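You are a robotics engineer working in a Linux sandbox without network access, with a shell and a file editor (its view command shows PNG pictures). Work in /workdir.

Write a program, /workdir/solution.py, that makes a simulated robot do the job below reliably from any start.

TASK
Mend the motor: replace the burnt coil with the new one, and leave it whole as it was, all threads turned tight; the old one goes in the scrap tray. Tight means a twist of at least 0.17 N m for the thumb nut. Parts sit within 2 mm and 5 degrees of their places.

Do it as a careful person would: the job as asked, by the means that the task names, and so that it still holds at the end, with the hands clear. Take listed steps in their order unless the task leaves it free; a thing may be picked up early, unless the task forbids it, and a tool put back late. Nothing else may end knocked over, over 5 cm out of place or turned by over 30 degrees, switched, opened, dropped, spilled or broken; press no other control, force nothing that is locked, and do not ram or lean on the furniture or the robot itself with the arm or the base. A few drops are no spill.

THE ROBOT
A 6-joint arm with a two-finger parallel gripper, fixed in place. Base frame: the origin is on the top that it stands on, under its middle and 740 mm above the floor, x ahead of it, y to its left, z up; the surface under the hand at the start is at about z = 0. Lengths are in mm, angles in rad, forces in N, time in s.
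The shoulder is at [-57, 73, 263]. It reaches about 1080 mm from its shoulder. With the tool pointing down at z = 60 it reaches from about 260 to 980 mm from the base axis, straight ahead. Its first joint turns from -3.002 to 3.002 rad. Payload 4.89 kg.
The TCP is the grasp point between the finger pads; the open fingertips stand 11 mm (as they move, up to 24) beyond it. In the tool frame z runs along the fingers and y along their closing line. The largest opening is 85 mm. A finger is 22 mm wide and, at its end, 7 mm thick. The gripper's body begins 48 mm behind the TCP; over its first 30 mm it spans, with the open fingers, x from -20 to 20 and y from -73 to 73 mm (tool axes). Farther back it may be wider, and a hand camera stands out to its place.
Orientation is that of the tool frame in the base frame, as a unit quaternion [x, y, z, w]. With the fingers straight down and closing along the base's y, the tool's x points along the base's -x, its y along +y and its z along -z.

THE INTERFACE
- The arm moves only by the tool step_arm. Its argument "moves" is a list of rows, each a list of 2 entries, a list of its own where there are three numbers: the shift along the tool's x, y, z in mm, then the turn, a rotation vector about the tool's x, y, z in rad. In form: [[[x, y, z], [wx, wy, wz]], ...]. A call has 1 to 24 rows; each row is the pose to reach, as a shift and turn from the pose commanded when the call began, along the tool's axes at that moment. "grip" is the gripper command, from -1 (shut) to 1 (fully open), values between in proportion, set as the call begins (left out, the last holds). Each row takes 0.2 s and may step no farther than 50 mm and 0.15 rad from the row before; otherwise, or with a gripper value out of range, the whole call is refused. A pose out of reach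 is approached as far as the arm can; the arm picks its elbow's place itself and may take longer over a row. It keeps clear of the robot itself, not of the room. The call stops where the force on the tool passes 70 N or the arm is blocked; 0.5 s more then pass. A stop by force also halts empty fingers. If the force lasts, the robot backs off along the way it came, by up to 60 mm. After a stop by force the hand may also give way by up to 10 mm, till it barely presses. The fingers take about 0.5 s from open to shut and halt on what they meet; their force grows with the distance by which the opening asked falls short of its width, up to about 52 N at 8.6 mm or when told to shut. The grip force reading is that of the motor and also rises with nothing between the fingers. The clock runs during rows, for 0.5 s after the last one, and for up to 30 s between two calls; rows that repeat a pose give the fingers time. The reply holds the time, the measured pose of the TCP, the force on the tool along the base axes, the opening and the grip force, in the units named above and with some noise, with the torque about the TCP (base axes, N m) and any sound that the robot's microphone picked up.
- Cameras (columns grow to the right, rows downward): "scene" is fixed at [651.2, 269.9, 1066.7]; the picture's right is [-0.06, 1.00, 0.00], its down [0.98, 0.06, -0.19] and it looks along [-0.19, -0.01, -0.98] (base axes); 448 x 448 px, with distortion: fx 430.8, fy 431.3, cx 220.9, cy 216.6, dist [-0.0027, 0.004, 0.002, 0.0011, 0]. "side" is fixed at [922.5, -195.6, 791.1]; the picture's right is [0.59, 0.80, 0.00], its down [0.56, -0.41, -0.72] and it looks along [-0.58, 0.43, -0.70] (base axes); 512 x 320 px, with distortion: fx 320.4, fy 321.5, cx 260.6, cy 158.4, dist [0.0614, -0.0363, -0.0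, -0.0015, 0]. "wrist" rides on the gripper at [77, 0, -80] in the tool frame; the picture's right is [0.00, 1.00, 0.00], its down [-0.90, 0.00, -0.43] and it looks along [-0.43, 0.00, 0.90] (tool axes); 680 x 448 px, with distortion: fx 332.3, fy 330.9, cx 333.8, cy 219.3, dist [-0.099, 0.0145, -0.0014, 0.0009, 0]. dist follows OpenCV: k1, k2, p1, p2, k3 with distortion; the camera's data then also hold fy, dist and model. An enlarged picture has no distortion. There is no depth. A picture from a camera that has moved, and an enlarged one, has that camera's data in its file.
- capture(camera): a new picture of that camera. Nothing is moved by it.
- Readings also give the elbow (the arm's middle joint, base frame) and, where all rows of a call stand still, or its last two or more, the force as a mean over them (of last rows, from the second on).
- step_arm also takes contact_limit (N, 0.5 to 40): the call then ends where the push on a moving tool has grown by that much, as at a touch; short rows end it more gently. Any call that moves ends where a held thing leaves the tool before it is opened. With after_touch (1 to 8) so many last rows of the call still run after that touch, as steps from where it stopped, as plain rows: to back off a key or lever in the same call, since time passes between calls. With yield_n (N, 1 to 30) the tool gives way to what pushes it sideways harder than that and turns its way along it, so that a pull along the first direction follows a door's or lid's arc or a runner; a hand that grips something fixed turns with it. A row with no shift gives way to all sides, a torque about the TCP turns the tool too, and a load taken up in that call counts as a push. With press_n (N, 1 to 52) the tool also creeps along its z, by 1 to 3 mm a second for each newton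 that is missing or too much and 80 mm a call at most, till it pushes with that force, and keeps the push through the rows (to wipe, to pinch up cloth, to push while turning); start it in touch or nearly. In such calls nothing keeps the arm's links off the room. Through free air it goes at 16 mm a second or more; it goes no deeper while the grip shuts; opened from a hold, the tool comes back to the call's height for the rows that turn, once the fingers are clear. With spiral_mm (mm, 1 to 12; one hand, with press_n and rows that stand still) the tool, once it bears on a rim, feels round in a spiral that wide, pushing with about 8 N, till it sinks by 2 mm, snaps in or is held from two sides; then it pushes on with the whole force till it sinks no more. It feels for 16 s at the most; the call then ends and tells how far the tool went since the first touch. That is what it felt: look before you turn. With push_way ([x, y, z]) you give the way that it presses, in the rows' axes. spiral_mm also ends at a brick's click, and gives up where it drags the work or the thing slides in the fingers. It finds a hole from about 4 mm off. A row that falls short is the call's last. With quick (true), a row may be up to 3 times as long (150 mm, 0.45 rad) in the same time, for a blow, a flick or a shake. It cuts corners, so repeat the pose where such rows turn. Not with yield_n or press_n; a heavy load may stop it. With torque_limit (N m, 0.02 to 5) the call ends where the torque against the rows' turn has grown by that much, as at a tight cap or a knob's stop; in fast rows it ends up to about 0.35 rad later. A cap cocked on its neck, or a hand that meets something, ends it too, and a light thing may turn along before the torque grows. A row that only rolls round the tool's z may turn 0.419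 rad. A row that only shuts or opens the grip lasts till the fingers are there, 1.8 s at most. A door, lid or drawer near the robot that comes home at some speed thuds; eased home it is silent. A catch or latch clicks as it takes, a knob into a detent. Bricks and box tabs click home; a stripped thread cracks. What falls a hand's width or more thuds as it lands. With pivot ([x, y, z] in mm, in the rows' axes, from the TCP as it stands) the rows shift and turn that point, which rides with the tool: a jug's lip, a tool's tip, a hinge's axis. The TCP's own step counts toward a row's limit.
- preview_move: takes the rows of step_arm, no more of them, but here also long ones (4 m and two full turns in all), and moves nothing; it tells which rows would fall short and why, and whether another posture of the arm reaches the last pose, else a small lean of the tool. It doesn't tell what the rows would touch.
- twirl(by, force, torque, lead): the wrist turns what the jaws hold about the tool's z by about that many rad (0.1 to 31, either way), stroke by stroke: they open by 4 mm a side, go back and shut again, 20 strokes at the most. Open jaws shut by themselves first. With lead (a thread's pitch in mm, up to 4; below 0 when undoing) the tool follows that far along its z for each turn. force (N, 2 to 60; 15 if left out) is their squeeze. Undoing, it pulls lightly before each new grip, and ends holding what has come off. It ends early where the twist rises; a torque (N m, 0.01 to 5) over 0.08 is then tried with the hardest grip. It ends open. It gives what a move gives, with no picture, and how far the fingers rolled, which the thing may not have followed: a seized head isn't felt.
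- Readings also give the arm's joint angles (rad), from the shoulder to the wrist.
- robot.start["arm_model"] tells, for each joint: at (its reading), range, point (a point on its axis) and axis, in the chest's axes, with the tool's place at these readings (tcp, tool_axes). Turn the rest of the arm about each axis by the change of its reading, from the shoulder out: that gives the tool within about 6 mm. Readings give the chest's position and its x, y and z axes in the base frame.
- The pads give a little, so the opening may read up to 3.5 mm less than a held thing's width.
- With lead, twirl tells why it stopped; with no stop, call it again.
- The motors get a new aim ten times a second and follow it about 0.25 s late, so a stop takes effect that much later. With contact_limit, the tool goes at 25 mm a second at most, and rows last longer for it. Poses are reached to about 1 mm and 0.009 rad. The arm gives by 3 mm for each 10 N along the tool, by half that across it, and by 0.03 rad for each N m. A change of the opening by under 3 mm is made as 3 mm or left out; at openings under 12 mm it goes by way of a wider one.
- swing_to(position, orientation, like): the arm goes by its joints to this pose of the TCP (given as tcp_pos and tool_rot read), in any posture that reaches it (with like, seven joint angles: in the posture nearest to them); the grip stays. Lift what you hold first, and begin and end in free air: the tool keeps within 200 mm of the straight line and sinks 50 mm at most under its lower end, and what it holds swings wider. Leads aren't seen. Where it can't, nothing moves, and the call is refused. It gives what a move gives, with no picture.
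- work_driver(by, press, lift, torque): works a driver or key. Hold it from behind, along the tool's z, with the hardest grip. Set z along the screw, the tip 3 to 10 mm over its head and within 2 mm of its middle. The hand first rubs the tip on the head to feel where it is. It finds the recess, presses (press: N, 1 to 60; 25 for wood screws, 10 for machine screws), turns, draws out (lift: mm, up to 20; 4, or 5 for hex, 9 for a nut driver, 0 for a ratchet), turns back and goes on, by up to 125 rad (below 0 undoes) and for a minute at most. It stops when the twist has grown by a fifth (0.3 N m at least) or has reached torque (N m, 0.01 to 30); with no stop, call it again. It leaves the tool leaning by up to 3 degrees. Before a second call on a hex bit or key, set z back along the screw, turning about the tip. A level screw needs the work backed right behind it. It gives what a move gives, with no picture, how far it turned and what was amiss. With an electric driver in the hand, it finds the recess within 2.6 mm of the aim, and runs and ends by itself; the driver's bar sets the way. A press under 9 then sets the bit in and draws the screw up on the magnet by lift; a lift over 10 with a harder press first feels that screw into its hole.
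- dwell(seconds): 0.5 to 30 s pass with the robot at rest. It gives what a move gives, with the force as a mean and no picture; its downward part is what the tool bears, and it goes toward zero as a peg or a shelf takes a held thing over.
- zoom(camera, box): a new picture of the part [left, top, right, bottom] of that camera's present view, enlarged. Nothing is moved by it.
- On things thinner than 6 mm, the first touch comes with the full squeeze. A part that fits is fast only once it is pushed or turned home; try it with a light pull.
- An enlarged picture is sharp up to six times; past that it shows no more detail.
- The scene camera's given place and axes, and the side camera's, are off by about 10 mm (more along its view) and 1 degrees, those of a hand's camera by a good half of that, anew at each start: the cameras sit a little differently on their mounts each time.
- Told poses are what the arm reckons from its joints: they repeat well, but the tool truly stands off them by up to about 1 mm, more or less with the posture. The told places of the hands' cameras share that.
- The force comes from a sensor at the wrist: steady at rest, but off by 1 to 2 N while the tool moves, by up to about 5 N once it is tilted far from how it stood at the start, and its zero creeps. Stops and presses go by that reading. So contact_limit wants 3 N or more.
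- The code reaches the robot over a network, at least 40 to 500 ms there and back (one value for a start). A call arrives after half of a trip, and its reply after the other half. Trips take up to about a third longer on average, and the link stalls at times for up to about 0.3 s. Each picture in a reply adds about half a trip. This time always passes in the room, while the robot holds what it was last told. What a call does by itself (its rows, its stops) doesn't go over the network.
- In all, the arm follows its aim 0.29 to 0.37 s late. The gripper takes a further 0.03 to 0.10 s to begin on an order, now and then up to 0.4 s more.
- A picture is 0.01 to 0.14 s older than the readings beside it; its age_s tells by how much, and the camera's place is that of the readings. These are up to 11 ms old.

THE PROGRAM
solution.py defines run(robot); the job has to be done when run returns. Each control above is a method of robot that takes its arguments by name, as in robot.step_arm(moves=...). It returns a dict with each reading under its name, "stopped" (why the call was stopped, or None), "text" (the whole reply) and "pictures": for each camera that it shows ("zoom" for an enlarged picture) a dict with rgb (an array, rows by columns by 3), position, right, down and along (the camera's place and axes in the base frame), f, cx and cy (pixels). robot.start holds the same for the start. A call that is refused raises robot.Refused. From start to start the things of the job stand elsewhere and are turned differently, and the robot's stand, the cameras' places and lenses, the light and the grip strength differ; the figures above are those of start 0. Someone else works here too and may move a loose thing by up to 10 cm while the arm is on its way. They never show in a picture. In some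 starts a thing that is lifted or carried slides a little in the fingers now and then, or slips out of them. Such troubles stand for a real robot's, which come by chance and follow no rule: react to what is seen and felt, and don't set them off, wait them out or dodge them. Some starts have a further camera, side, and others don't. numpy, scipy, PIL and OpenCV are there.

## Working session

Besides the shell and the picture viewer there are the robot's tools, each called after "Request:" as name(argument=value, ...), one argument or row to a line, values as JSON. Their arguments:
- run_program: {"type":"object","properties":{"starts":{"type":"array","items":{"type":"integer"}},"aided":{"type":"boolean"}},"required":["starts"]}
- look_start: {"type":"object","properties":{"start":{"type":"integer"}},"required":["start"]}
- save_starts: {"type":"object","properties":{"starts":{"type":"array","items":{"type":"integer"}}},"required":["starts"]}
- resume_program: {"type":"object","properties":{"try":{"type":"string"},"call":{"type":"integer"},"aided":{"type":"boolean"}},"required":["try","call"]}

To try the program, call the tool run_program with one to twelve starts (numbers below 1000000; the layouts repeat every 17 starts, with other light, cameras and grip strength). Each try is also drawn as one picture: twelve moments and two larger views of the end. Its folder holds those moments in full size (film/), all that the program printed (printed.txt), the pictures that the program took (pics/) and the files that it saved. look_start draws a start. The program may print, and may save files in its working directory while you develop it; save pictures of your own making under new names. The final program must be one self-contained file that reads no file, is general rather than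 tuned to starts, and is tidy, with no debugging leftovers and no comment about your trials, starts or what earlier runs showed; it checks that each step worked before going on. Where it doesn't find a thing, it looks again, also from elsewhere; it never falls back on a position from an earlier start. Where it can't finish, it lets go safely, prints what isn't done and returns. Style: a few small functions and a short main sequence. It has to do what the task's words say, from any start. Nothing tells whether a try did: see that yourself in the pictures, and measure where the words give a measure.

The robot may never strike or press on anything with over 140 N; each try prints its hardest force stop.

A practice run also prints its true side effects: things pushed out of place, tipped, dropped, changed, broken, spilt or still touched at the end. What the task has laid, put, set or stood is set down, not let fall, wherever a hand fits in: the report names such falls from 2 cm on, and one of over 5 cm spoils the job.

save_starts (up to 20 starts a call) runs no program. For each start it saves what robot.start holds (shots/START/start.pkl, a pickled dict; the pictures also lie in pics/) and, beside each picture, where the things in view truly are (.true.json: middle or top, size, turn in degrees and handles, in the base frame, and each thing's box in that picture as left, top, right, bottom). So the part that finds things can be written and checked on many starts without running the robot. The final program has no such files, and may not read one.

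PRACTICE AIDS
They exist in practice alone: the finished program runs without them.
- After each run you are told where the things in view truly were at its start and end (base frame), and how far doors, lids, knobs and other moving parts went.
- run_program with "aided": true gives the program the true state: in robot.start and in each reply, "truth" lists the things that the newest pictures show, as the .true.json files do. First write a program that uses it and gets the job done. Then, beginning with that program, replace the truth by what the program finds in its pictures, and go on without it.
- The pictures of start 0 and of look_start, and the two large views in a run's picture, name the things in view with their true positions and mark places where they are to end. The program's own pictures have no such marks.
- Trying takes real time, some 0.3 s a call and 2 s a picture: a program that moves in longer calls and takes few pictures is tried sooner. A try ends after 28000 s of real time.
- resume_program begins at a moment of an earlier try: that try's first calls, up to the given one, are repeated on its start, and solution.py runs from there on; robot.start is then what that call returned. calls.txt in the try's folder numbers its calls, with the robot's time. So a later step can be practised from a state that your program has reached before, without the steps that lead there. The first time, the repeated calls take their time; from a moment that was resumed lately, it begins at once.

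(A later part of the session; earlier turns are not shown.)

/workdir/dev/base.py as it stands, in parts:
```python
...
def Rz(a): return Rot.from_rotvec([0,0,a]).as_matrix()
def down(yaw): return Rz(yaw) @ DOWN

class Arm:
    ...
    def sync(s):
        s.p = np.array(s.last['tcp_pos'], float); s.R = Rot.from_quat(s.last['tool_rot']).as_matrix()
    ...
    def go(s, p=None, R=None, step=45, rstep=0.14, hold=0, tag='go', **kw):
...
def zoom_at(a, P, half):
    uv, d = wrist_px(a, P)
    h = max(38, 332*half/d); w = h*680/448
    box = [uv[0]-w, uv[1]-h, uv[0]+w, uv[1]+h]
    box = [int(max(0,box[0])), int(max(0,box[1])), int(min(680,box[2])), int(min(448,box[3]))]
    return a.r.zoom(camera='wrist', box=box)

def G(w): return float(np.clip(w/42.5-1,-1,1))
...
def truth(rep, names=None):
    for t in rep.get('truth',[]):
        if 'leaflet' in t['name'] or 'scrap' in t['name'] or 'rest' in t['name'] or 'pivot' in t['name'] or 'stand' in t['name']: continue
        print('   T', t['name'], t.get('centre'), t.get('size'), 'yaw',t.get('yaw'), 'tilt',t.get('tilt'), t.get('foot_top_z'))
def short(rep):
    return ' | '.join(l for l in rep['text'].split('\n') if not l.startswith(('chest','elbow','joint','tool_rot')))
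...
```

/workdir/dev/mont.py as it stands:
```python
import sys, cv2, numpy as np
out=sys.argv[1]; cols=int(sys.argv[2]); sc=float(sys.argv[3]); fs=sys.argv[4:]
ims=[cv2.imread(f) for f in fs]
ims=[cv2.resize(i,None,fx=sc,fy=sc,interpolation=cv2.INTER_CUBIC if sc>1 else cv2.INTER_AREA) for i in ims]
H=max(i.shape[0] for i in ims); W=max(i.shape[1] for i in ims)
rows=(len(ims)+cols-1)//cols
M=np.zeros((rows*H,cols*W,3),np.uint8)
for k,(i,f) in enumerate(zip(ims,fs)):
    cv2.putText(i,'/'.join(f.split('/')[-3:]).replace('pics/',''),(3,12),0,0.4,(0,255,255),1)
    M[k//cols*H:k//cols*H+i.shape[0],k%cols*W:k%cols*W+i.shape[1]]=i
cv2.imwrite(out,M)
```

View /workdir/v/a.png

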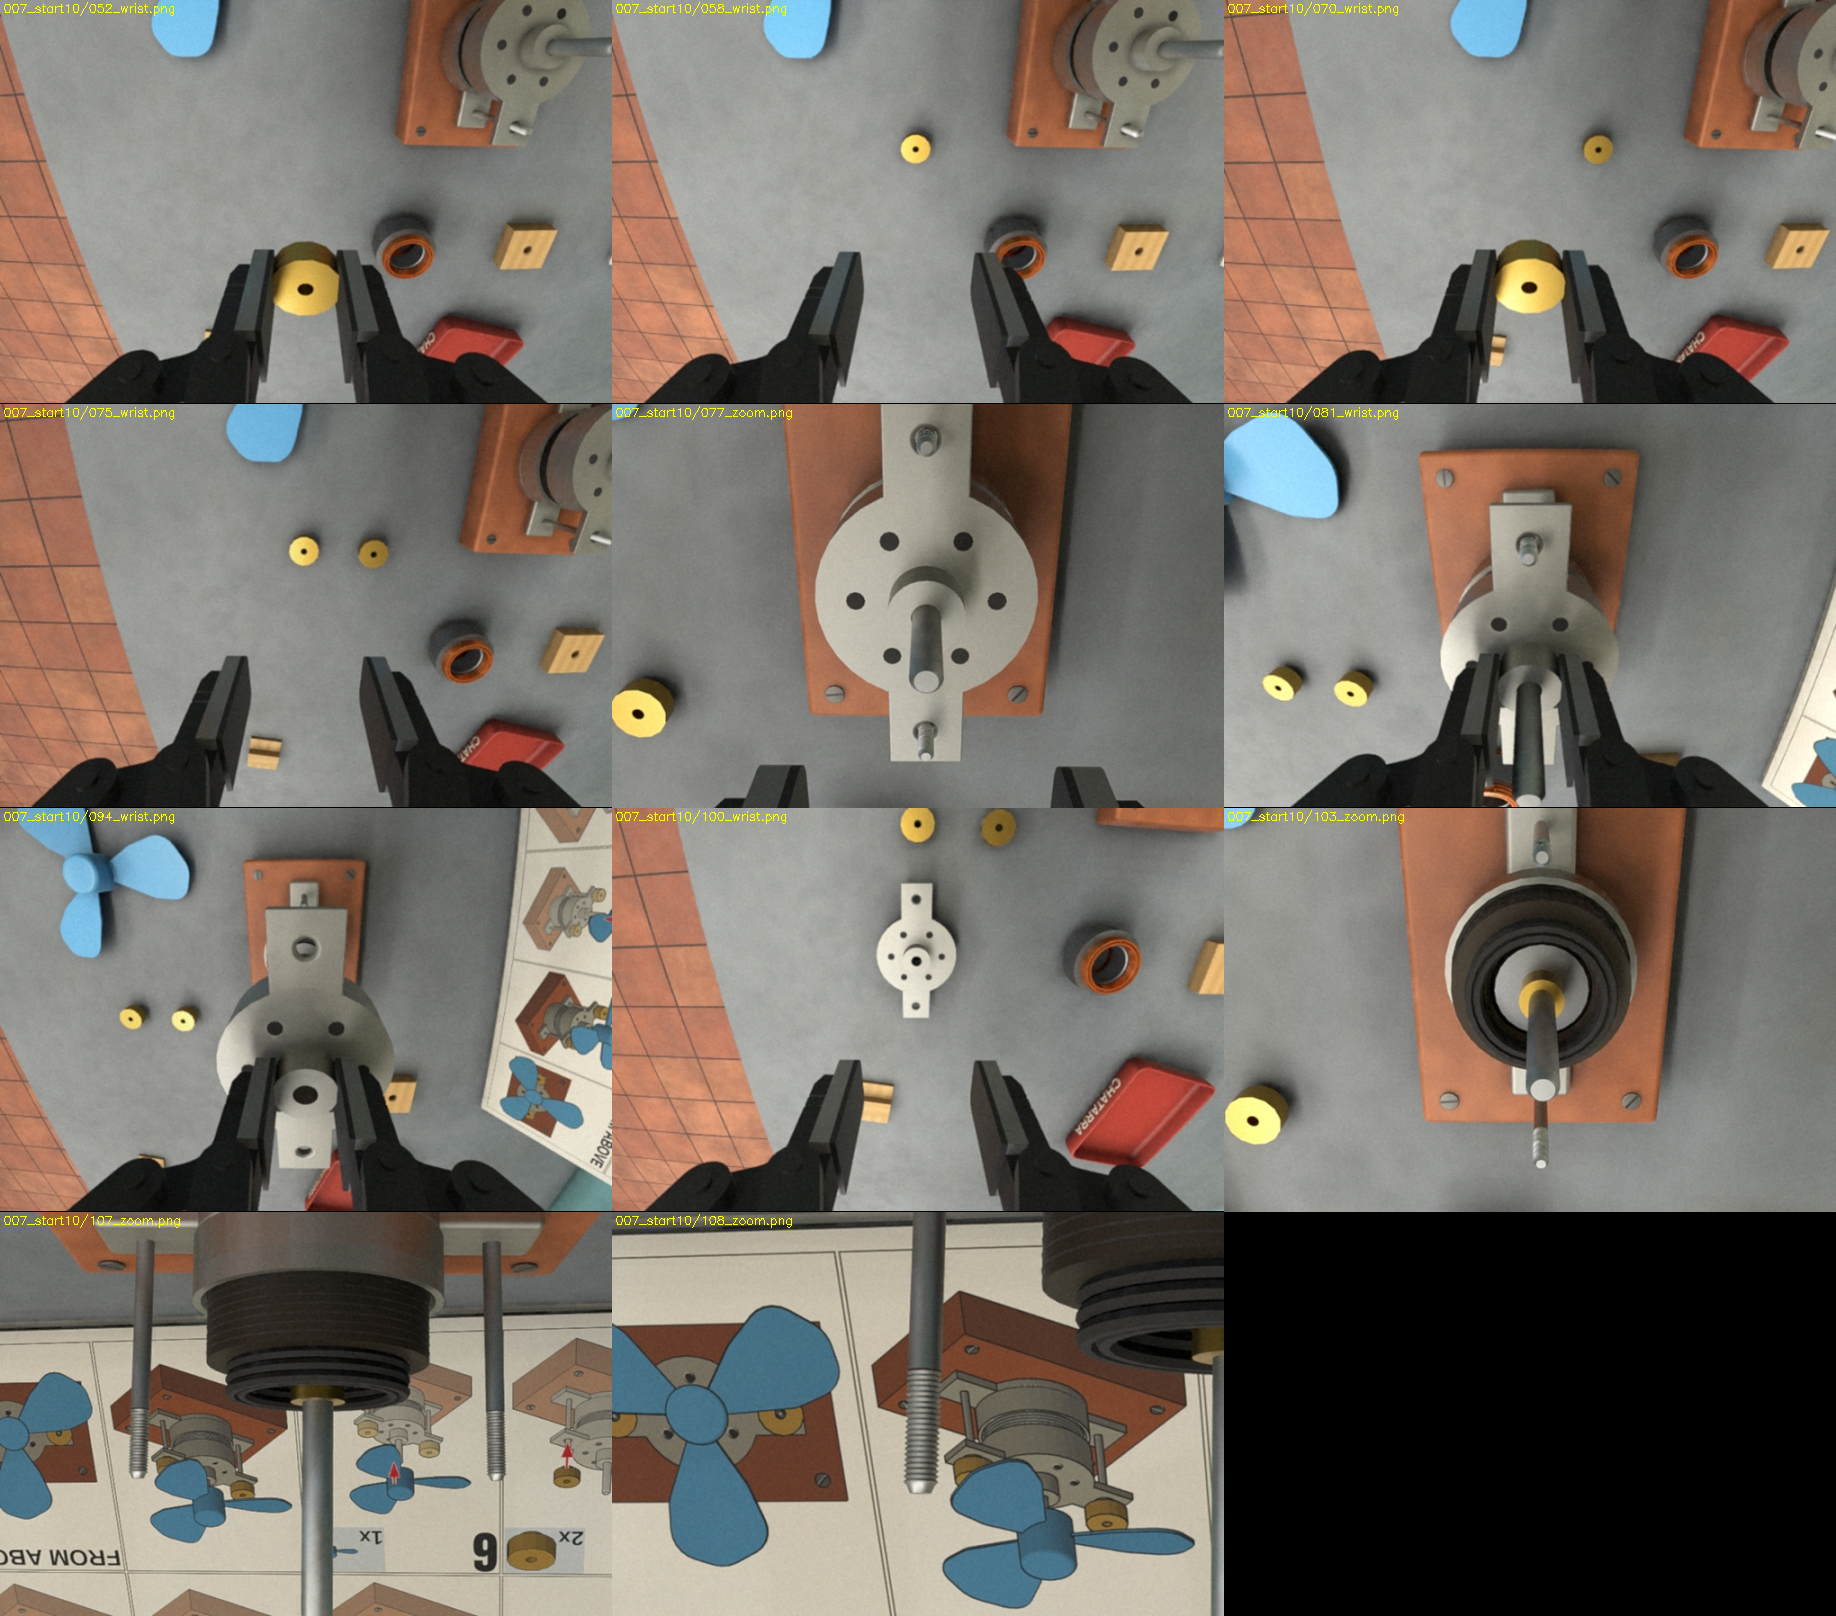

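```bash
cd /workdir && cat >> dev/base.py <<'EOF'
def fine(a, p, R=None, tol=0.2, n=4, tag='fine'):
    R = a.R if R is None else R
    p = np.array(p,float)
    for k in range(n):
        a.sync()
        if np.linalg.norm(a.p-p)<tol and np.linalg.norm(Rot.from_matrix(a.R.T@R).as_rotvec())<0.003: break
        a.go(p, R, tag=tag)
    a.p=p; a.R=R
def T(rep, key):
    truth({'truth':[t for t in rep['truth'] if any(k in t['name'] for k in key.split())]})
EOF
cat > dev/ex7.py <<'EOF'
def run(robot):
    a = Arm(robot)
    M = np.array([500,150,0.])
    a.go(M+[0,0,150], down(0), grip=G(75))
    fine(a, M+[0,0,150], down(0))
    a.go(M+[0,0,105], step=10)
    a.go(M+[0,0,76], step=2, contact_limit=4, tag='palm')
    T(robot.capture(camera='wrist'),'coil rotor')
    z = a.last['tcp_pos'][2]
    a.go(M+[0,0,92.5] if z>81 else M+[0,0,82])
    a.go(grip=-1, hold=2, tag='grip')
    T(robot.capture(camera='wrist'),'coil rotor')
    z = a.last['tcp_pos'][2]
    for dz in (5,10,20,40,60,80,110):
        a.go(M+[0,0,z+dz], step=3, tag='pull')
    T(robot.capture(camera='wrist'),'coil rotor')
    a.go([883,229,200])
    a.go([883,229,z-25])
    a.go([883,229,z-40], step=2, contact_limit=4, tag='set')
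    a.go(grip=G(70), hold=2)
    a.go([883,229,200])
    T(robot.capture(camera='wrist'),'coil rotor')
    a.go(M+[0,0,200])
    T(zoom_at(a, M+[0,0,70], 62),'coil rotor')
    C=np.array([682,119,0.])
    a.go(C+[0,0,200])
    a.go(C+[0,0,z-38])
    fine(a, C+[0,0,z-38], down(0))
    a.go(grip=-1, hold=2, tag='grip')
    a.go(C+[0,0,210])
    a.go(M+[0,0,210])
    T(robot.capture(camera='wrist'),'coil rotor')
    fine(a, M+[0,0,200], down(0))
    a.go(M+[0,0,z+40], step=5)
    fine(a, M+[0,0,z+40], down(0))
    a.go(M+[0,0,z-5], step=2, contact_limit=5, tag='insert')
    T(robot.capture(camera='wrist'),'coil rotor')
EOF
cat dev/base.py dev/ex7.py > solution.py
```

```text
(no output)
```

Request:
resume_program(
  try="runs/007_start10",
  call=92,
  aided=true,
)

```text
start 10: the program ran to its end; ended at 578 s after 48 calls; force stops 0; side effects: motor coil is still touched; picture: runs/008_start10/film.png
truly, at the start (base frame, mm): new coil middle [682.0, 119.0, 20.0], turned -68.0 degrees; motor cover middle [500.0, 150.0, 81.0], turned 0.0 degrees; thumb nut middle [454.0, 150.0, 93.0], turned 0.0 degrees; thumb nut middle [546.0, 150.0, 93.0], turned 0.0 degrees; fan propeller middle [499.0, 164.0, 134.0], turned 0.0 degrees; burnt coil middle [500.0, 150.0, 58.0], turned 0.0 degrees; motor scrap top [883.0, 229.0, 4.0], turned -18.0 degrees; fan motor leaflet middle [499.0, 453.0, 133.0], turned 8.0 degrees
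truly, at the end (base frame, mm): motor rotor middle [500.0, 150.0, 86.0], turned 0.0 degrees; new coil middle [499.0, 150.0, 58.0], turned -69.0 degrees; motor cover middle [680.0, -41.0, 18.0], turned 0.0 degrees; thumb nut middle [580.0, -40.0, 8.0], turned 4.0 degrees; thumb nut middle [582.0, 20.0, 8.0], turned -22.0 degrees; fan propeller middle [429.0, -27.0, 18.0], turned 0.0 degrees; burnt coil middle [883.0, 229.0, 24.0], turned 0.0 degrees; motor scrap top [883.0, 229.0, 4.0], turned -18.0 degrees; rotor stand middle [690.0, 260.0, 8.0], turned 0.0 degrees; fan motor leaflet middle [499.0, 453.0, 133.0], turned 8.0 degrees; pivot block middle [360.0, -170.0, 15.0], turned -14.0 degrees; scrap tray middle [883.0, 229.0, 13.0], turned -18.0 degrees; washer rest middle [860.0, -90.0, 7.0], turned -9.0 degrees
0.08, 0.04, 0.0] w 70.3 g 0.1 stop None []
fine t 553.4 p [680.9, 119.6, 55.2] yaw 0.1 F [0.1, -0.1, -0.4] T [0.03, 0.02, -0.01] w 70.3 g 0.1 stop None []
fine t 554.3 p [682.2, 119.2, 54.4] yaw -0.3 F [0.7, 0.0, -0.4] T [0.01, 0.12, -0.01] w 70.3 g 0.1 stop None []
fine t 555.3 p [682.6, 118.0, 54.2] yaw 0.1 F [-0.1, 0.0, -0.3] T [0.01, -0.01, 0.0] w 70.3 g 0.1 stop None []
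grip t 557.4 p [682.6, 118.0, 54.3] yaw 0.1 F [0.6, 0.7, -0.7] T [0.0, 0.0, 0.0] w 47.5 g 58.6 stop None []
go t 558.9 p [681.5, 117.6, 209.7] yaw 0.1 F [-0.1, -0.2, -4.2] T [0.02, -0.01, -0.01] w 47.5 g 58.0 stop None []
go t 560.7 p [499.7, 147.9, 209.8] yaw 0.2 F [0.3, 0.2, -3.5] T [-0.04, 0.05, -0.01] w 47.5 g 59.1 stop None []
   T motor rotor [500.0, 150.0, 86.0] [32.0, 32.0, 98.0] yaw 0.0 tilt 0 [37.0, 135.0]
   T new coil [499.0, 148.0, 176.0] [58.0, 58.0, 40.0] yaw -68.0 tilt 0 [156.0, 196.0]
   T burnt coil [883.0, 229.0, 24.0] [58.0, 58.0, 40.0] yaw 0.0 tilt 0 [4.0, 44.0]
fine t 561.9 p [500.1, 150.8, 199.9] yaw -0.3 F [0.4, -0.2, -3.4] T [0.03, 0.04, -0.03] w 47.5 g 58.0 stop None []
fine t 562.8 p [500.9, 150.0, 200.1] yaw 0.1 F [0.5, 0.0, -3.5] T [0.01, 0.08, -0.03] w 47.5 g 58.4 stop None []
fine t 563.7 p [499.9, 149.5, 200.0] yaw 0.1 F [0.2, 0.4, -4.0] T [-0.05, 0.02, 0.0] w 47.5 g 58.5 stop None []
fine t 564.7 p [499.3, 150.1, 199.9] yaw 0.1 F [0.4, 0.3, -4.0] T [-0.03, 0.07, -0.02] w 47.5 g 58.6 stop None []
go t 568.2 p [499.4, 150.5, 133.0] yaw 0.1 F [0.5, -0.3, -3.6] T [0.04, 0.04, 0.01] w 47.5 g 59.6 stop None []
fine t 569.1 p [499.9, 149.4, 132.8] yaw -0.3 F [0.3, 0.0, -3.6] T [-0.01, 0.05, -0.01] w 47.5 g 58.8 stop None []
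fine t 570.1 p [500.3, 150.8, 133.0] yaw 0.2 F [0.3, 0.1, -3.9] T [-0.01, 0.05, -0.01] w 47.5 g 58.3 stop None []
fine t 571.1 p [499.9, 149.7, 132.7] yaw 0.1 F [0.2, 0.3, -4.2] T [-0.03, 0.04, -0.02] w 47.5 g 58.4 stop None []
fine t 572.1 p [499.6, 149.5, 131.9] yaw -0.5 F [0.3, 0.0, -3.5] T [0.0, 0.07, -0.03] w 47.5 g 58.3 stop None []
insert t 577.3 p [500.3, 150.2, 92.7] yaw -0.3 F [1.7, 0.3, -3.0] T [0.05, 0.02, 0.0] w 47.5 g 58.2 stop stopped in row 23: the force on the tool changed by as much as was asked; the commanded pose now lies on the row's line, as far along as the tool got []
   T motor rotor [500.0, 150.0, 86.0] [32.0, 32.0, 98.0] yaw 0.0 tilt 0 [37.0, 135.0]
   T new coil [499.0, 150.0, 58.0] [58.0, 58.0, 40.0] yaw -69.0 tilt 1 [38.0, 79.0]
   T burnt coil [883.0, 229.0, 24.0] [58.0, 58.0, 40.0] yaw 0.0 tilt 0 [4.0, 44.0]
```

```bash
cd /workdir; R=runs/008_start10; P=$R/pics; cat $R/printed.txt | cut -c1-150 | head -48; python3 dev/mont.py v/a.png 3 0.8 $(ls $P/*.png | tail -n 7); tail -3 $R/calls.txt
```

```text
go t 510.9 p [500.1, 150.5, 149.8] yaw 0.1 F [0.3, -0.3, -0.2] T [0.05, 0.04, -0.03] w 74.9 g 0.1 stop None []
fine t 511.9 p [499.9, 150.4, 150.0] yaw -0.5 F [0.5, 0.2, -0.3] T [-0.02, 0.09, -0.03] w 74.9 g 0.1 stop None []
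fine t 512.9 p [499.3, 149.9, 150.0] yaw 0.1 F [0.6, -0.2, -0.1] T [0.03, 0.09, -0.03] w 74.9 g 0.0 stop None []
fine t 513.8 p [500.9, 149.6, 150.2] yaw 0.1 F [0.0, 0.2, -0.6] T [-0.02, 0.01, -0.04] w 74.9 g 0.1 stop None []
fine t 514.7 p [499.5, 150.0, 149.9] yaw 0.1 F [0.4, -0.4, -0.5] T [0.05, 0.05, -0.03] w 74.9 g 0.0 stop None []
go t 516.5 p [499.4, 150.3, 105.4] yaw 0.1 F [0.8, -0.3, 0.1] T [0.06, 0.09, -0.01] w 74.9 g 0.1 stop None []
palm t 519.5 p [499.6, 150.0, 86.9] yaw 0.1 F [0.5, -0.4, 0.4] T [0.07, 0.1, -0.01] w 74.9 g 0.0 stop stopped in row 12: the force on the tool changed
   T motor rotor [500.0, 150.0, 86.0] [32.0, 32.0, 98.0] yaw 0.0 tilt 0 [37.0, 135.0]
   T new coil [682.0, 119.0, 20.0] [58.0, 58.0, 40.0] yaw -68.0 tilt 0 [0.0, 40.0]
   T burnt coil [500.0, 150.0, 58.0] [58.0, 58.0, 40.0] yaw 0.0 tilt 0 [38.0, 78.0]
go t 520.6 p [499.6, 149.9, 92.6] yaw 0.1 F [0.2, 0.1, -0.7] T [0.0, 0.03, -0.04] w 74.9 g 0.1 stop None []
grip t 522.2 p [499.9, 150.1, 92.7] yaw 0.1 F [0.0, 0.3, 2.6] T [-0.17, 0.07, -0.05] w 48.0 g 58.1 stop None []
   T motor rotor [500.0, 150.0, 86.0] [32.0, 32.0, 98.0] yaw 0.0 tilt 0 [37.0, 135.0]
   T new coil [682.0, 119.0, 20.0] [58.0, 58.0, 40.0] yaw -68.0 tilt 0 [0.0, 40.0]
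   T burnt coil [500.0, 150.0, 58.0] [58.0, 58.0, 40.0] yaw 0.0 tilt 0 [38.0, 78.0]
pull t 523.6 p [500.5, 150.8, 96.2] yaw 0.1 F [0.4, -0.2, -3.8] T [0.04, 0.06, -0.01] w 48.0 g 58.3 stop None []
pull t 524.7 p [499.5, 150.3, 102.5] yaw 0.1 F [0.6, -0.2, -3.6] T [0.01, 0.09, -0.01] w 48.0 g 58.2 stop None []
pull t 526.2 p [500.3, 150.7, 112.1] yaw 0.1 F [0.8, 0.0, -4.0] T [0.0, 0.13, -0.02] w 48.0 g 58.3 stop None []
pull t 528.4 p [499.9, 150.5, 132.6] yaw 0.1 F [0.5, -0.2, -3.5] T [0.06, 0.06, -0.04] w 48.0 g 57.8 stop None []
pull t 530.5 p [500.4, 150.1, 152.9] yaw 0.1 F [0.4, -0.2, -3.8] T [0.05, 0.05, -0.03] w 48.0 g 58.1 stop None []
pull t 532.8 p [499.8, 150.1, 172.6] yaw 0.1 F [0.4, 0.4, -3.8] T [-0.04, 0.08, -0.03] w 48.0 g 58.2 stop None []
pull t 535.5 p [499.7, 149.7, 202.9] yaw 0.1 F [0.6, 0.0, -4.1] T [-0.01, 0.08, -0.02] w 48.0 g 57.8 stop None []
   T motor rotor [500.0, 150.0, 86.0] [32.0, 32.0, 98.0] yaw 0.0 tilt 0 [37.0, 135.0]
   T new coil [682.0, 119.0, 20.0] [58.0, 58.0, 40.0] yaw -68.0 tilt 0 [0.0, 40.0]
   T burnt coil [499.0, 150.0, 168.0] [58.0, 58.0, 40.0] yaw 0.0 tilt 0 [148.0, 188.0]
go t 538.4 p [883.3, 228.2, 200.9] yaw 0.1 F [0.1, -0.2, -3.8] T [0.01, 0.02, -0.03] w 48.0 g 58.6 stop None []
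go t 539.8 p [883.0, 229.2, 68.7] yaw 0.1 F [0.3, -0.5, -3.9] T [0.07, 0.05, -0.04] w 48.0 g 57.6 stop None []
set t 542.1 p [883.4, 229.0, 58.5] yaw 0.1 F [0.0, -0.1, -2.5] T [-0.01, 0.0, -0.01] w 48.0 g 58.6 stop stopped in row 8: the force on the tool change
go t 543.6 p [883.5, 229.0, 58.5] yaw 0.1 F [0.2, -0.2, -0.7] T [0.02, 0.04, -0.03] w 70.3 g 0.1 stop None []
go t 545.2 p [883.2, 228.9, 200.5] yaw 0.1 F [0.3, -0.1, -0.9] T [0.03, 0.05, 0.0] w 70.3 g 0.1 stop None []
   T new coil [682.0, 119.0, 20.0] [58.0, 58.0, 40.0] yaw -68.0 tilt 0 [0.0, 40.0]
   T burnt coil [883.0, 229.0, 24.0] [58.0, 58.0, 40.0] yaw 0.0 tilt 0 [4.0, 44.0]
go t 548.0 p [499.1, 150.1, 200.6] yaw 0.1 F [0.3, 0.1, -0.1] T [-0.01, 0.07, -0.02] w 70.3 g 0.0 stop None []
   T motor rotor [500.0, 150.0, 86.0] [32.0, 32.0, 98.0] yaw 0.0 tilt 0 [37.0, 135.0]
   T new coil [682.0, 119.0, 20.0] [58.0, 58.0, 40.0] yaw -68.0 tilt 0 [0.0, 40.0]
   T burnt coil [883.0, 229.0, 24.0] [58.0, 58.0, 40.0] yaw 0.0 tilt 0 [4.0, 44.0]
go t 550.0 p [682.8, 119.0, 200.3] yaw 0.1 F [0.4, 0.2, -0.4] T [-0.03, 0.05, -0.02] w 70.3 g 0.0 stop None []
go t 551.5 p [682.3, 119.0, 55.2] yaw 0.1 F [0.3, -0.4, 0.0] T [0.06, 0.07, -0.02] w 70.3 g 0.0 stop None []
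fine t 552.5 p [682.2, 119.0, 54.4] yaw 0.1 F [0.2, -0.4, -0.1] T [0.08, 0.04, 0.0] w 70.3 g 0.1 stop None []
fine t 553.4 p [680.9, 119.6, 55.2] yaw 0.1 F [0.1, -0.1, -0.4] T [0.03, 0.02, -0.01] w 70.3 g 0.1 stop None []
fine t 554.3 p [682.2, 119.2, 54.4] yaw -0.3 F [0.7, 0.0, -0.4] T [0.01, 0.12, -0.01] w 70.3 g 0.1 stop None []
fine t 555.3 p [682.6, 118.0, 54.2] yaw 0.1 F [-0.1, 0.0, -0.3] T [0.01, -0.01, 0.0] w 70.3 g 0.1 stop None []
grip t 557.4 p [682.6, 118.0, 54.3] yaw 0.1 F [0.6, 0.7, -0.7] T [0.0, 0.0, 0.0] w 47.5 g 58.6 stop None []
go t 558.9 p [681.5, 117.6, 209.7] yaw 0.1 F [-0.1, -0.2, -4.2] T [0.02, -0.01, -0.01] w 47.5 g 58.0 stop None []
go t 560.7 p [499.7, 147.9, 209.8] yaw 0.2 F [0.3, 0.2, -3.5] T [-0.04, 0.05, -0.01] w 47.5 g 59.1 stop None []
   T motor rotor [500.0, 150.0, 86.0] [32.0, 32.0, 98.0] yaw 0.0 tilt 0 [37.0, 135.0]
   T new coil [499.0, 148.0, 176.0] [58.0, 58.0, 40.0] yaw -68.0 tilt 0 [156.0, 196.0]
   T burnt coil [883.0, 229.0, 24.0] [58.0, 58.0, 40.0] yaw 0.0 tilt 0 [4.0, 44.0]
138 572.1 s step_arm
139 577.3 s step_arm
140 577.4 s capture
```

View /workdir/v/a.png

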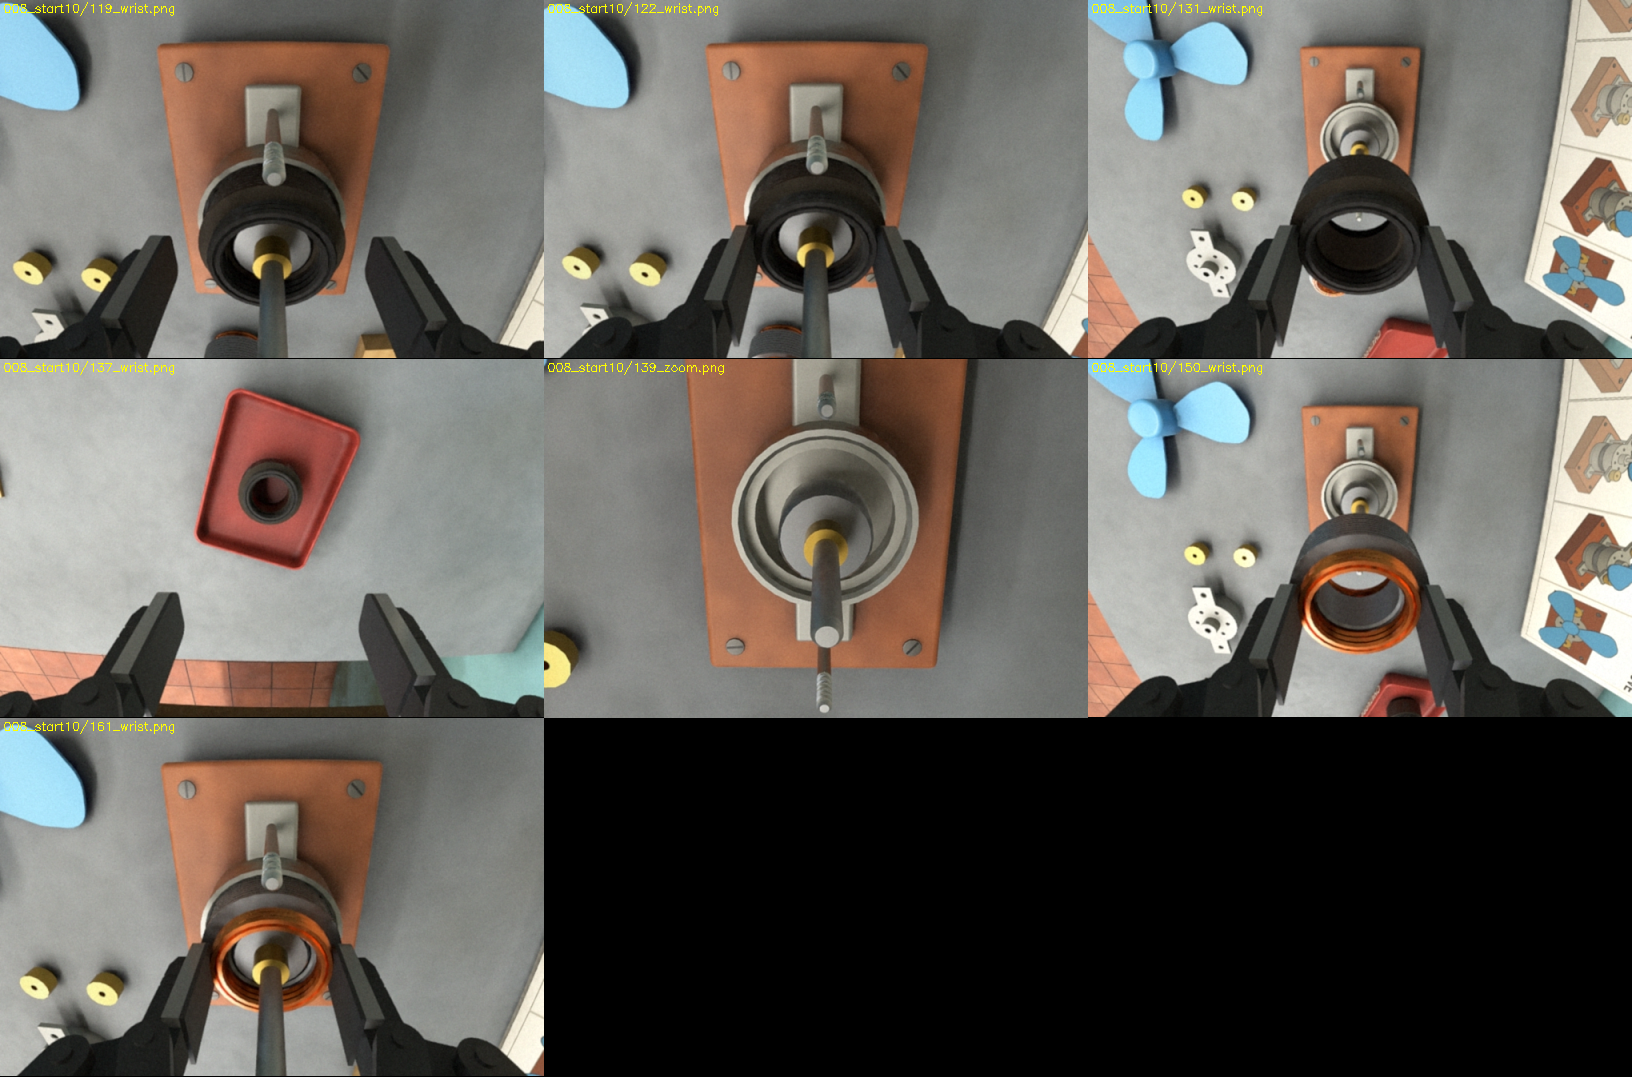

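```bash
cd /workdir && cat > dev/ex8.py <<'EOF'
def run(robot):
    a = Arm(robot)
    M = np.array([500,150,0.])
    a.go(grip=G(70), hold=2)
    a.go(M+[0,0,200])
    T(zoom_at(a, M+[0,0,70], 62),'coil rotor')
    a.sync()
    a.go([680,-41,200], down(0), grip=G(40))
    a.go([680,-41,48])
    a.go(grip=-1, hold=2, tag='grip')
    a.go([680,-41,210])
    a.go(M+[0,0,210])
    a.sync(); a.go(M+[0,0,190], down(0))
    T(robot.capture(camera='wrist'),'coil rotor cover')
    a.go(M+[0,0,145], step=2, contact_limit=5, tag='insert')
    T(robot.capture(camera='wrist'),'coil rotor cover')
    a.go(M+[0,0,105], step=2, contact_limit=5, tag='insert')
    T(robot.capture(camera='wrist'),'coil rotor cover')
    a.go(grip=G(40), hold=2)
    a.go(M+[0,0,200])
    T(zoom_at(a, M+[0,0,70], 62),'coil rotor cover')
    a.sync()
    a.go([581.5,20,200], down(0))
    a.go([581.5,20,30.5])
    a.go(grip=-1, hold=2, tag='grip')
    a.go([581.5,20,200])
    a.go(M+[46,0,200])
    a.sync(); a.go(M+[46,0,140], down(0))
    T(robot.capture(camera='wrist'),'nut')
    a.go(M+[46,0,112], step=1.5, contact_limit=4, tag='nut')
    T(robot.capture(camera='wrist'),'nut')
    for k in range(5):
        r = robot.twirl(by=31, lead=0.8, force=30, torque=0.25); print(short(r)); a.last=r; a.sync()
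        T(robot.capture(camera='wrist'),'nut')
        if r['stopped']: break
EOF
cat dev/base.py dev/ex8.py > solution.py
```

```text
(no output)
```

Request:
resume_program(
  try="runs/008_start10",
  call=140,
  aided=true,
)

```text
start 10: the program ran to its end; ended at 622 s after 28 calls; force stops 0; side effects: none; picture: runs/009_start10/film.png
truly, at the start (base frame, mm): new coil middle [682.0, 119.0, 20.0], turned -68.0 degrees; motor cover middle [500.0, 150.0, 81.0], turned 0.0 degrees; thumb nut middle [454.0, 150.0, 93.0], turned 0.0 degrees; thumb nut middle [546.0, 150.0, 93.0], turned 0.0 degrees; fan propeller middle [499.0, 164.0, 134.0], turned 0.0 degrees; burnt coil middle [500.0, 150.0, 58.0], turned 0.0 degrees; motor scrap top [883.0, 229.0, 4.0], turned -18.0 degrees; fan motor leaflet middle [499.0, 453.0, 133.0], turned 8.0 degrees
truly, at the end (base frame, mm): motor rotor middle [500.0, 150.0, 86.0], turned 0.0 degrees; new coil middle [499.0, 150.0, 58.0], turned -69.0 degrees; motor cover middle [500.0, 150.0, 81.0], turned 0.0 degrees; thumb nut middle [580.0, -40.0, 8.0], turned 4.0 degrees; thumb nut middle [490.0, 37.0, 8.0], turned -35.0 degrees; fan propeller middle [429.0, -27.0, 18.0], turned 0.0 degrees; burnt coil middle [883.0, 229.0, 24.0], turned 0.0 degrees; motor scrap top [883.0, 229.0, 4.0], turned -18.0 degrees; rotor stand middle [690.0, 260.0, 8.0], turned 0.0 degrees; fan motor leaflet middle [499.0, 453.0, 133.0], turned 8.0 degrees; scrap tray middle [883.0, 229.0, 13.0], turned -18.0 degrees; pivot block middle [360.0, -170.0, 15.0], turned -14.0 degrees; washer rest middle [860.0, -90.0, 7.0], turned -9.0 degrees
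 yaw 0.0 tilt 0 [37.0, 135.0]
   T new coil [499.0, 150.0, 58.0] [58.0, 58.0, 40.0] yaw -69.0 tilt 0 [38.0, 78.0]
   T motor cover [499.0, 150.0, 91.0] [116.0, 66.0, 35.0] yaw 0.0 tilt 0 [73.0, 109.0]
   T burnt coil [883.0, 229.0, 24.0] [58.0, 58.0, 40.0] yaw 0.0 tilt 0 [4.0, 44.0]
go t 603.2 p [499.9, 150.0, 120.7] yaw -0.2 F [0.4, -0.1, 0.3] T [0.01, 0.07, -0.01] w 39.6 g 0.0 stop None []
go t 604.5 p [499.1, 150.2, 200.3] yaw -0.2 F [0.5, 0.0, 0.0] T [0.01, 0.1, -0.02] w 39.6 g 0.0 stop None []
   T motor rotor [500.0, 150.0, 86.0] [32.0, 32.0, 98.0] yaw 0.0 tilt 0 [37.0, 135.0]
   T new coil [499.0, 150.0, 58.0] [58.0, 58.0, 40.0] yaw -69.0 tilt 0 [38.0, 78.0]
   T motor cover [500.0, 150.0, 81.0] [116.0, 66.0, 35.0] yaw 0.0 tilt 0 [63.0, 98.0]
   T burnt coil [883.0, 229.0, 24.0] [58.0, 58.0, 40.0] yaw 0.0 tilt 0 [4.0, 44.0]
go t 607.1 p [581.7, 20.7, 199.7] yaw 0.3 F [0.3, 0.3, -0.4] T [-0.04, 0.05, -0.03] w 39.6 g 0.1 stop None []
go t 608.8 p [581.1, 21.0, 29.7] yaw 0.3 F [0.8, 0.0, 0.0] T [0.0, 0.11, -0.02] w 39.6 g 0.0 stop None []
grip t 611.2 p [581.5, 19.9, 29.9] yaw 0.3 F [0.3, 0.1, -0.6] T [-0.01, 0.05, -0.02] w 0.0 g 47.6 stop None []
go t 612.7 p [581.5, 20.6, 199.9] yaw 0.3 F [0.3, 0.3, -0.7] T [-0.01, 0.07, -0.03] w 0.0 g 47.5 stop None []
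go t 614.4 p [545.3, 150.1, 199.6] yaw 0.3 F [0.9, -0.3, -0.6] T [0.05, 0.15, -0.03] w 0.0 g 47.8 stop None []
go t 615.5 p [546.7, 150.2, 140.1] yaw -0.2 F [0.4, -0.2, 0.0] T [0.03, 0.09, 0.0] w 0.0 g 46.6 stop None []
   T thumb nut [580.0, -40.0, 8.0] [25.0, 25.0, 16.0] yaw 4.0 tilt 0 [0.0, 16.0]
   T thumb nut [490.0, 37.0, 8.0] [25.0, 25.0, 16.0] yaw -35.0 tilt 0 [0.0, 16.0]
nut t 619.3 p [546.5, 150.0, 123.0] yaw -0.2 F [0.1, -0.1, 0.5] T [0.01, 0.02, -0.03] w 0.0 g 47.1 stop stopped in row 15: the force on the tool changed by as much as was asked; the commanded pose now lies on the row's line, as far along as the tool got []
   T thumb nut [580.0, -40.0, 8.0] [25.0, 25.0, 16.0] yaw 4.0 tilt 0 [0.0, 16.0]
   T thumb nut [490.0, 37.0, 8.0] [25.0, 25.0, 16.0] yaw -35.0 tilt 0 [0.0, 16.0]
t: 621.8 | tcp_pos: [546.5, 150.0, 123.0] | ft_force: [0.3, 0.0, -0.3] | mean force: [0.15, 0.02, 0.15] | ft_torque: [0.01, 0.06, -0.03] | width: 0.0 | gripper_force: 47.2 | fingers rolled: 0.0 | strokes: 0 | stopped: the jaws are shut, and hold nothing
   T thumb nut [580.0, -40.0, 8.0] [25.0, 25.0, 16.0] yaw 4.0 tilt 0 [0.0, 16.0]
   T thumb nut [490.0, 37.0, 8.0] [25.0, 25.0, 16.0] yaw -35.0 tilt 0 [0.0, 16.0]
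```

```bash
cd /workdir; R=runs/009_start10; P=$R/pics; cat $R/printed.txt | cut -c1-150 | head -32; python3 dev/mont.py v/a.png 3 0.8 $(ls $P/*.png | tail -n 8); cat $R/calls.txt | tail -29 | tr '\n' ';'
```

```text
go t 579.0 p [499.4, 149.9, 92.7] yaw -0.3 F [0.4, 0.1, -0.2] T [0.0, 0.07, -0.03] w 70.1 g 0.1 stop None []
go t 580.4 p [499.7, 149.7, 200.3] yaw -0.3 F [0.5, -0.4, -0.7] T [0.04, 0.08, -0.03] w 70.1 g 0.0 stop None []
   T motor rotor [500.0, 150.0, 86.0] [32.0, 32.0, 98.0] yaw 0.0 tilt 0 [37.0, 135.0]
   T new coil [499.0, 150.0, 58.0] [58.0, 58.0, 40.0] yaw -69.0 tilt 0 [38.0, 78.0]
   T burnt coil [883.0, 229.0, 24.0] [58.0, 58.0, 40.0] yaw 0.0 tilt 0 [4.0, 44.0]
go t 582.7 p [680.4, -41.5, 200.2] yaw 0.2 F [0.4, 0.0, -0.3] T [0.0, 0.06, 0.0] w 40.1 g 0.1 stop None []
go t 584.2 p [679.9, -40.8, 47.3] yaw 0.2 F [0.0, -0.1, -0.2] T [-0.01, -0.01, -0.02] w 40.1 g 0.1 stop None []
grip t 586.0 p [680.1, -40.9, 47.7] yaw 0.2 F [0.0, 0.0, -0.4] T [0.02, 0.01, 0.0] w 22.1 g 58.9 stop None []
go t 587.5 p [679.9, -40.6, 210.1] yaw 0.2 F [0.5, 0.0, -1.4] T [-0.03, 0.09, -0.02] w 22.1 g 58.4 stop None []
go t 590.3 p [500.0, 149.8, 209.5] yaw 0.2 F [0.2, -0.2, -1.2] T [0.02, 0.02, -0.02] w 22.1 g 58.9 stop None []
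go t 591.2 p [500.3, 149.8, 189.7] yaw 0.2 F [0.4, 0.0, -0.6] T [0.0, 0.06, -0.01] w 22.1 g 58.9 stop None []
   T motor rotor [500.0, 150.0, 86.0] [32.0, 32.0, 98.0] yaw 0.0 tilt 0 [37.0, 135.0]
   T new coil [499.0, 150.0, 58.0] [58.0, 58.0, 40.0] yaw -69.0 tilt 0 [38.0, 78.0]
   T motor cover [499.0, 150.0, 159.0] [116.0, 66.0, 35.0] yaw 0.0 tilt 1 [141.0, 178.0]
   T burnt coil [883.0, 229.0, 24.0] [58.0, 58.0, 40.0] yaw 0.0 tilt 0 [4.0, 44.0]
insert t 597.6 p [500.2, 149.7, 145.0] yaw 0.2 F [0.5, -0.5, -0.8] T [0.09, 0.05, -0.02] w 22.1 g 58.8 stop None []
   T motor rotor [499.0, 150.0, 86.0] [32.0, 32.0, 98.0] yaw 0.0 tilt 1 [37.0, 135.0]
   T new coil [499.0, 150.0, 58.0] [58.0, 58.0, 40.0] yaw -69.0 tilt 0 [38.0, 78.0]
   T motor cover [499.0, 150.0, 115.0] [116.0, 66.0, 35.0] yaw 0.0 tilt 1 [97.0, 133.0]
   T burnt coil [883.0, 229.0, 24.0] [58.0, 58.0, 40.0] yaw 0.0 tilt 0 [4.0, 44.0]
insert t 601.4 p [500.4, 150.0, 121.1] yaw 0.3 F [3.6, 1.0, -1.7] T [0.02, 0.01, 0.02] w 22.1 g 59.0 stop stopped in row 14: the force on the tool cha
   T motor rotor [499.0, 150.0, 86.0] [32.0, 32.0, 98.0] yaw 0.0 tilt 0 [37.0, 135.0]
   T new coil [499.0, 150.0, 58.0] [58.0, 58.0, 40.0] yaw -69.0 tilt 0 [38.0, 78.0]
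   T motor cover [499.0, 150.0, 91.0] [116.0, 66.0, 35.0] yaw 0.0 tilt 0 [73.0, 109.0]
   T burnt coil [883.0, 229.0, 24.0] [58.0, 58.0, 40.0] yaw 0.0 tilt 0 [4.0, 44.0]
go t 603.2 p [499.9, 150.0, 120.7] yaw -0.2 F [0.4, -0.1, 0.3] T [0.01, 0.07, -0.01] w 39.6 g 0.0 stop None []
go t 604.5 p [499.1, 150.2, 200.3] yaw -0.2 F [0.5, 0.0, 0.0] T [0.01, 0.1, -0.02] w 39.6 g 0.0 stop None []
   T motor rotor [500.0, 150.0, 86.0] [32.0, 32.0, 98.0] yaw 0.0 tilt 0 [37.0, 135.0]
   T new coil [499.0, 150.0, 58.0] [58.0, 58.0, 40.0] yaw -69.0 tilt 0 [38.0, 78.0]
   T motor cover [500.0, 150.0, 81.0] [116.0, 66.0, 35.0] yaw 0.0 tilt 0 [63.0, 98.0]
   T burnt coil [883.0, 229.0, 24.0] [58.0, 58.0, 40.0] yaw 0.0 tilt 0 [4.0, 44.0]
go t 607.1 p [581.7, 20.7, 199.7] yaw 0.3 F [0.3, 0.3, -0.4] T [-0.04, 0.05, -0.03] w 39.6 g 0.1 stop None []
140 577.4 s capture;141 579.0 s step_arm;142 580.4 s step_arm;143 580.5 s zoom;144 582.7 s step_arm;145 584.2 s step_arm;146 586.0 s step_arm;147 587.5 s step_arm;148 590.3 s step_arm;149 591.2 s step_arm;150 591.4 s capture;151 597.6 s step_arm;152 597.8 s capture;153 601.4 s step_arm;154 601.5 s capture;155 603.2 s step_arm;156 604.5 s step_arm;157 604.6 s zoom;158 607.1 s step_arm;159 608.8 s step_arm;160 611.2 s step_arm;161 612.7 s step_arm;162 614.4 s step_arm;163 615.5 s step_arm;164 615.6 s capture;165 619.3 s step_arm;166 619.5 s capture;167 621.8 s twirl;168 622.0 s capture;
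```

View /workdir/v/a.png

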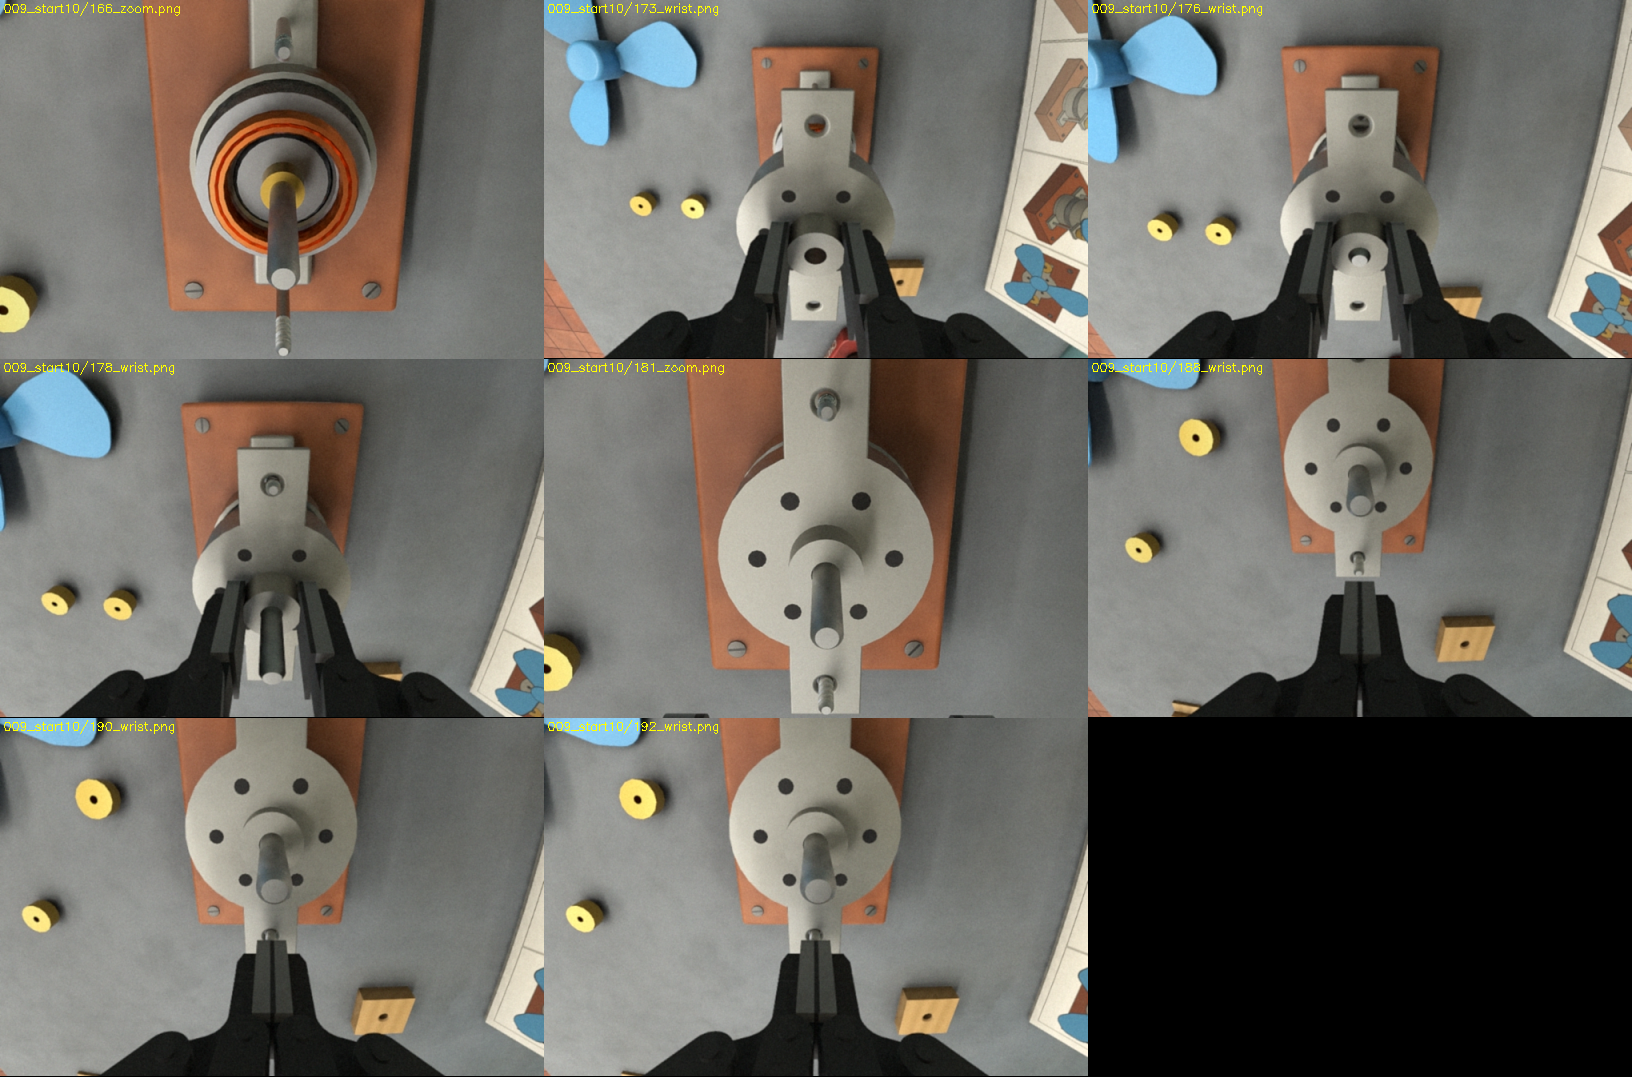

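```bash
cd /workdir && cat > dev/ex9.py <<'EOF'
def run(robot):
    a = Arm(robot)
    M = np.array([500,150,0.])
    a.go(a.p+[0,0,80], grip=G(40))
    a.go([580,-40,200], down(0))
    a.sync()
    a.go([580,-40,30.5], down(0))
    a.go(grip=-1, hold=2, tag='grip')
    a.go([580,-40,200])
    a.go(M+[46,0,200])
    a.sync(); a.go(M+[46,0,140], down(0))
    T(robot.capture(camera='wrist'),'nut')
    a.go(M+[46,0,112], step=1.5, contact_limit=4, tag='nut')
    T(robot.capture(camera='wrist'),'nut')
    for k in range(5):
        r = robot.twirl(by=31, lead=0.8, force=30, torque=0.25); print(short(r)); a.last=r; a.sync()
        T(robot.capture(camera='wrist'),'nut')
        if r['stopped']: break
    a.go(hold=3, tag='rest')
    a.go(grip=-1, hold=3, tag='grip')
    for k in range(10):
        a.go(R=a.R@Rz(0.02), hold=2, tag='twist')
        if abs(a.last['ft_torque'][2])>0.3: break
    T(robot.capture(camera='wrist'),'nut')
    a.go(grip=G(40), hold=3, tag='rest')
EOF
cat dev/base.py dev/ex9.py > solution.py
```

```text
(no output)
```

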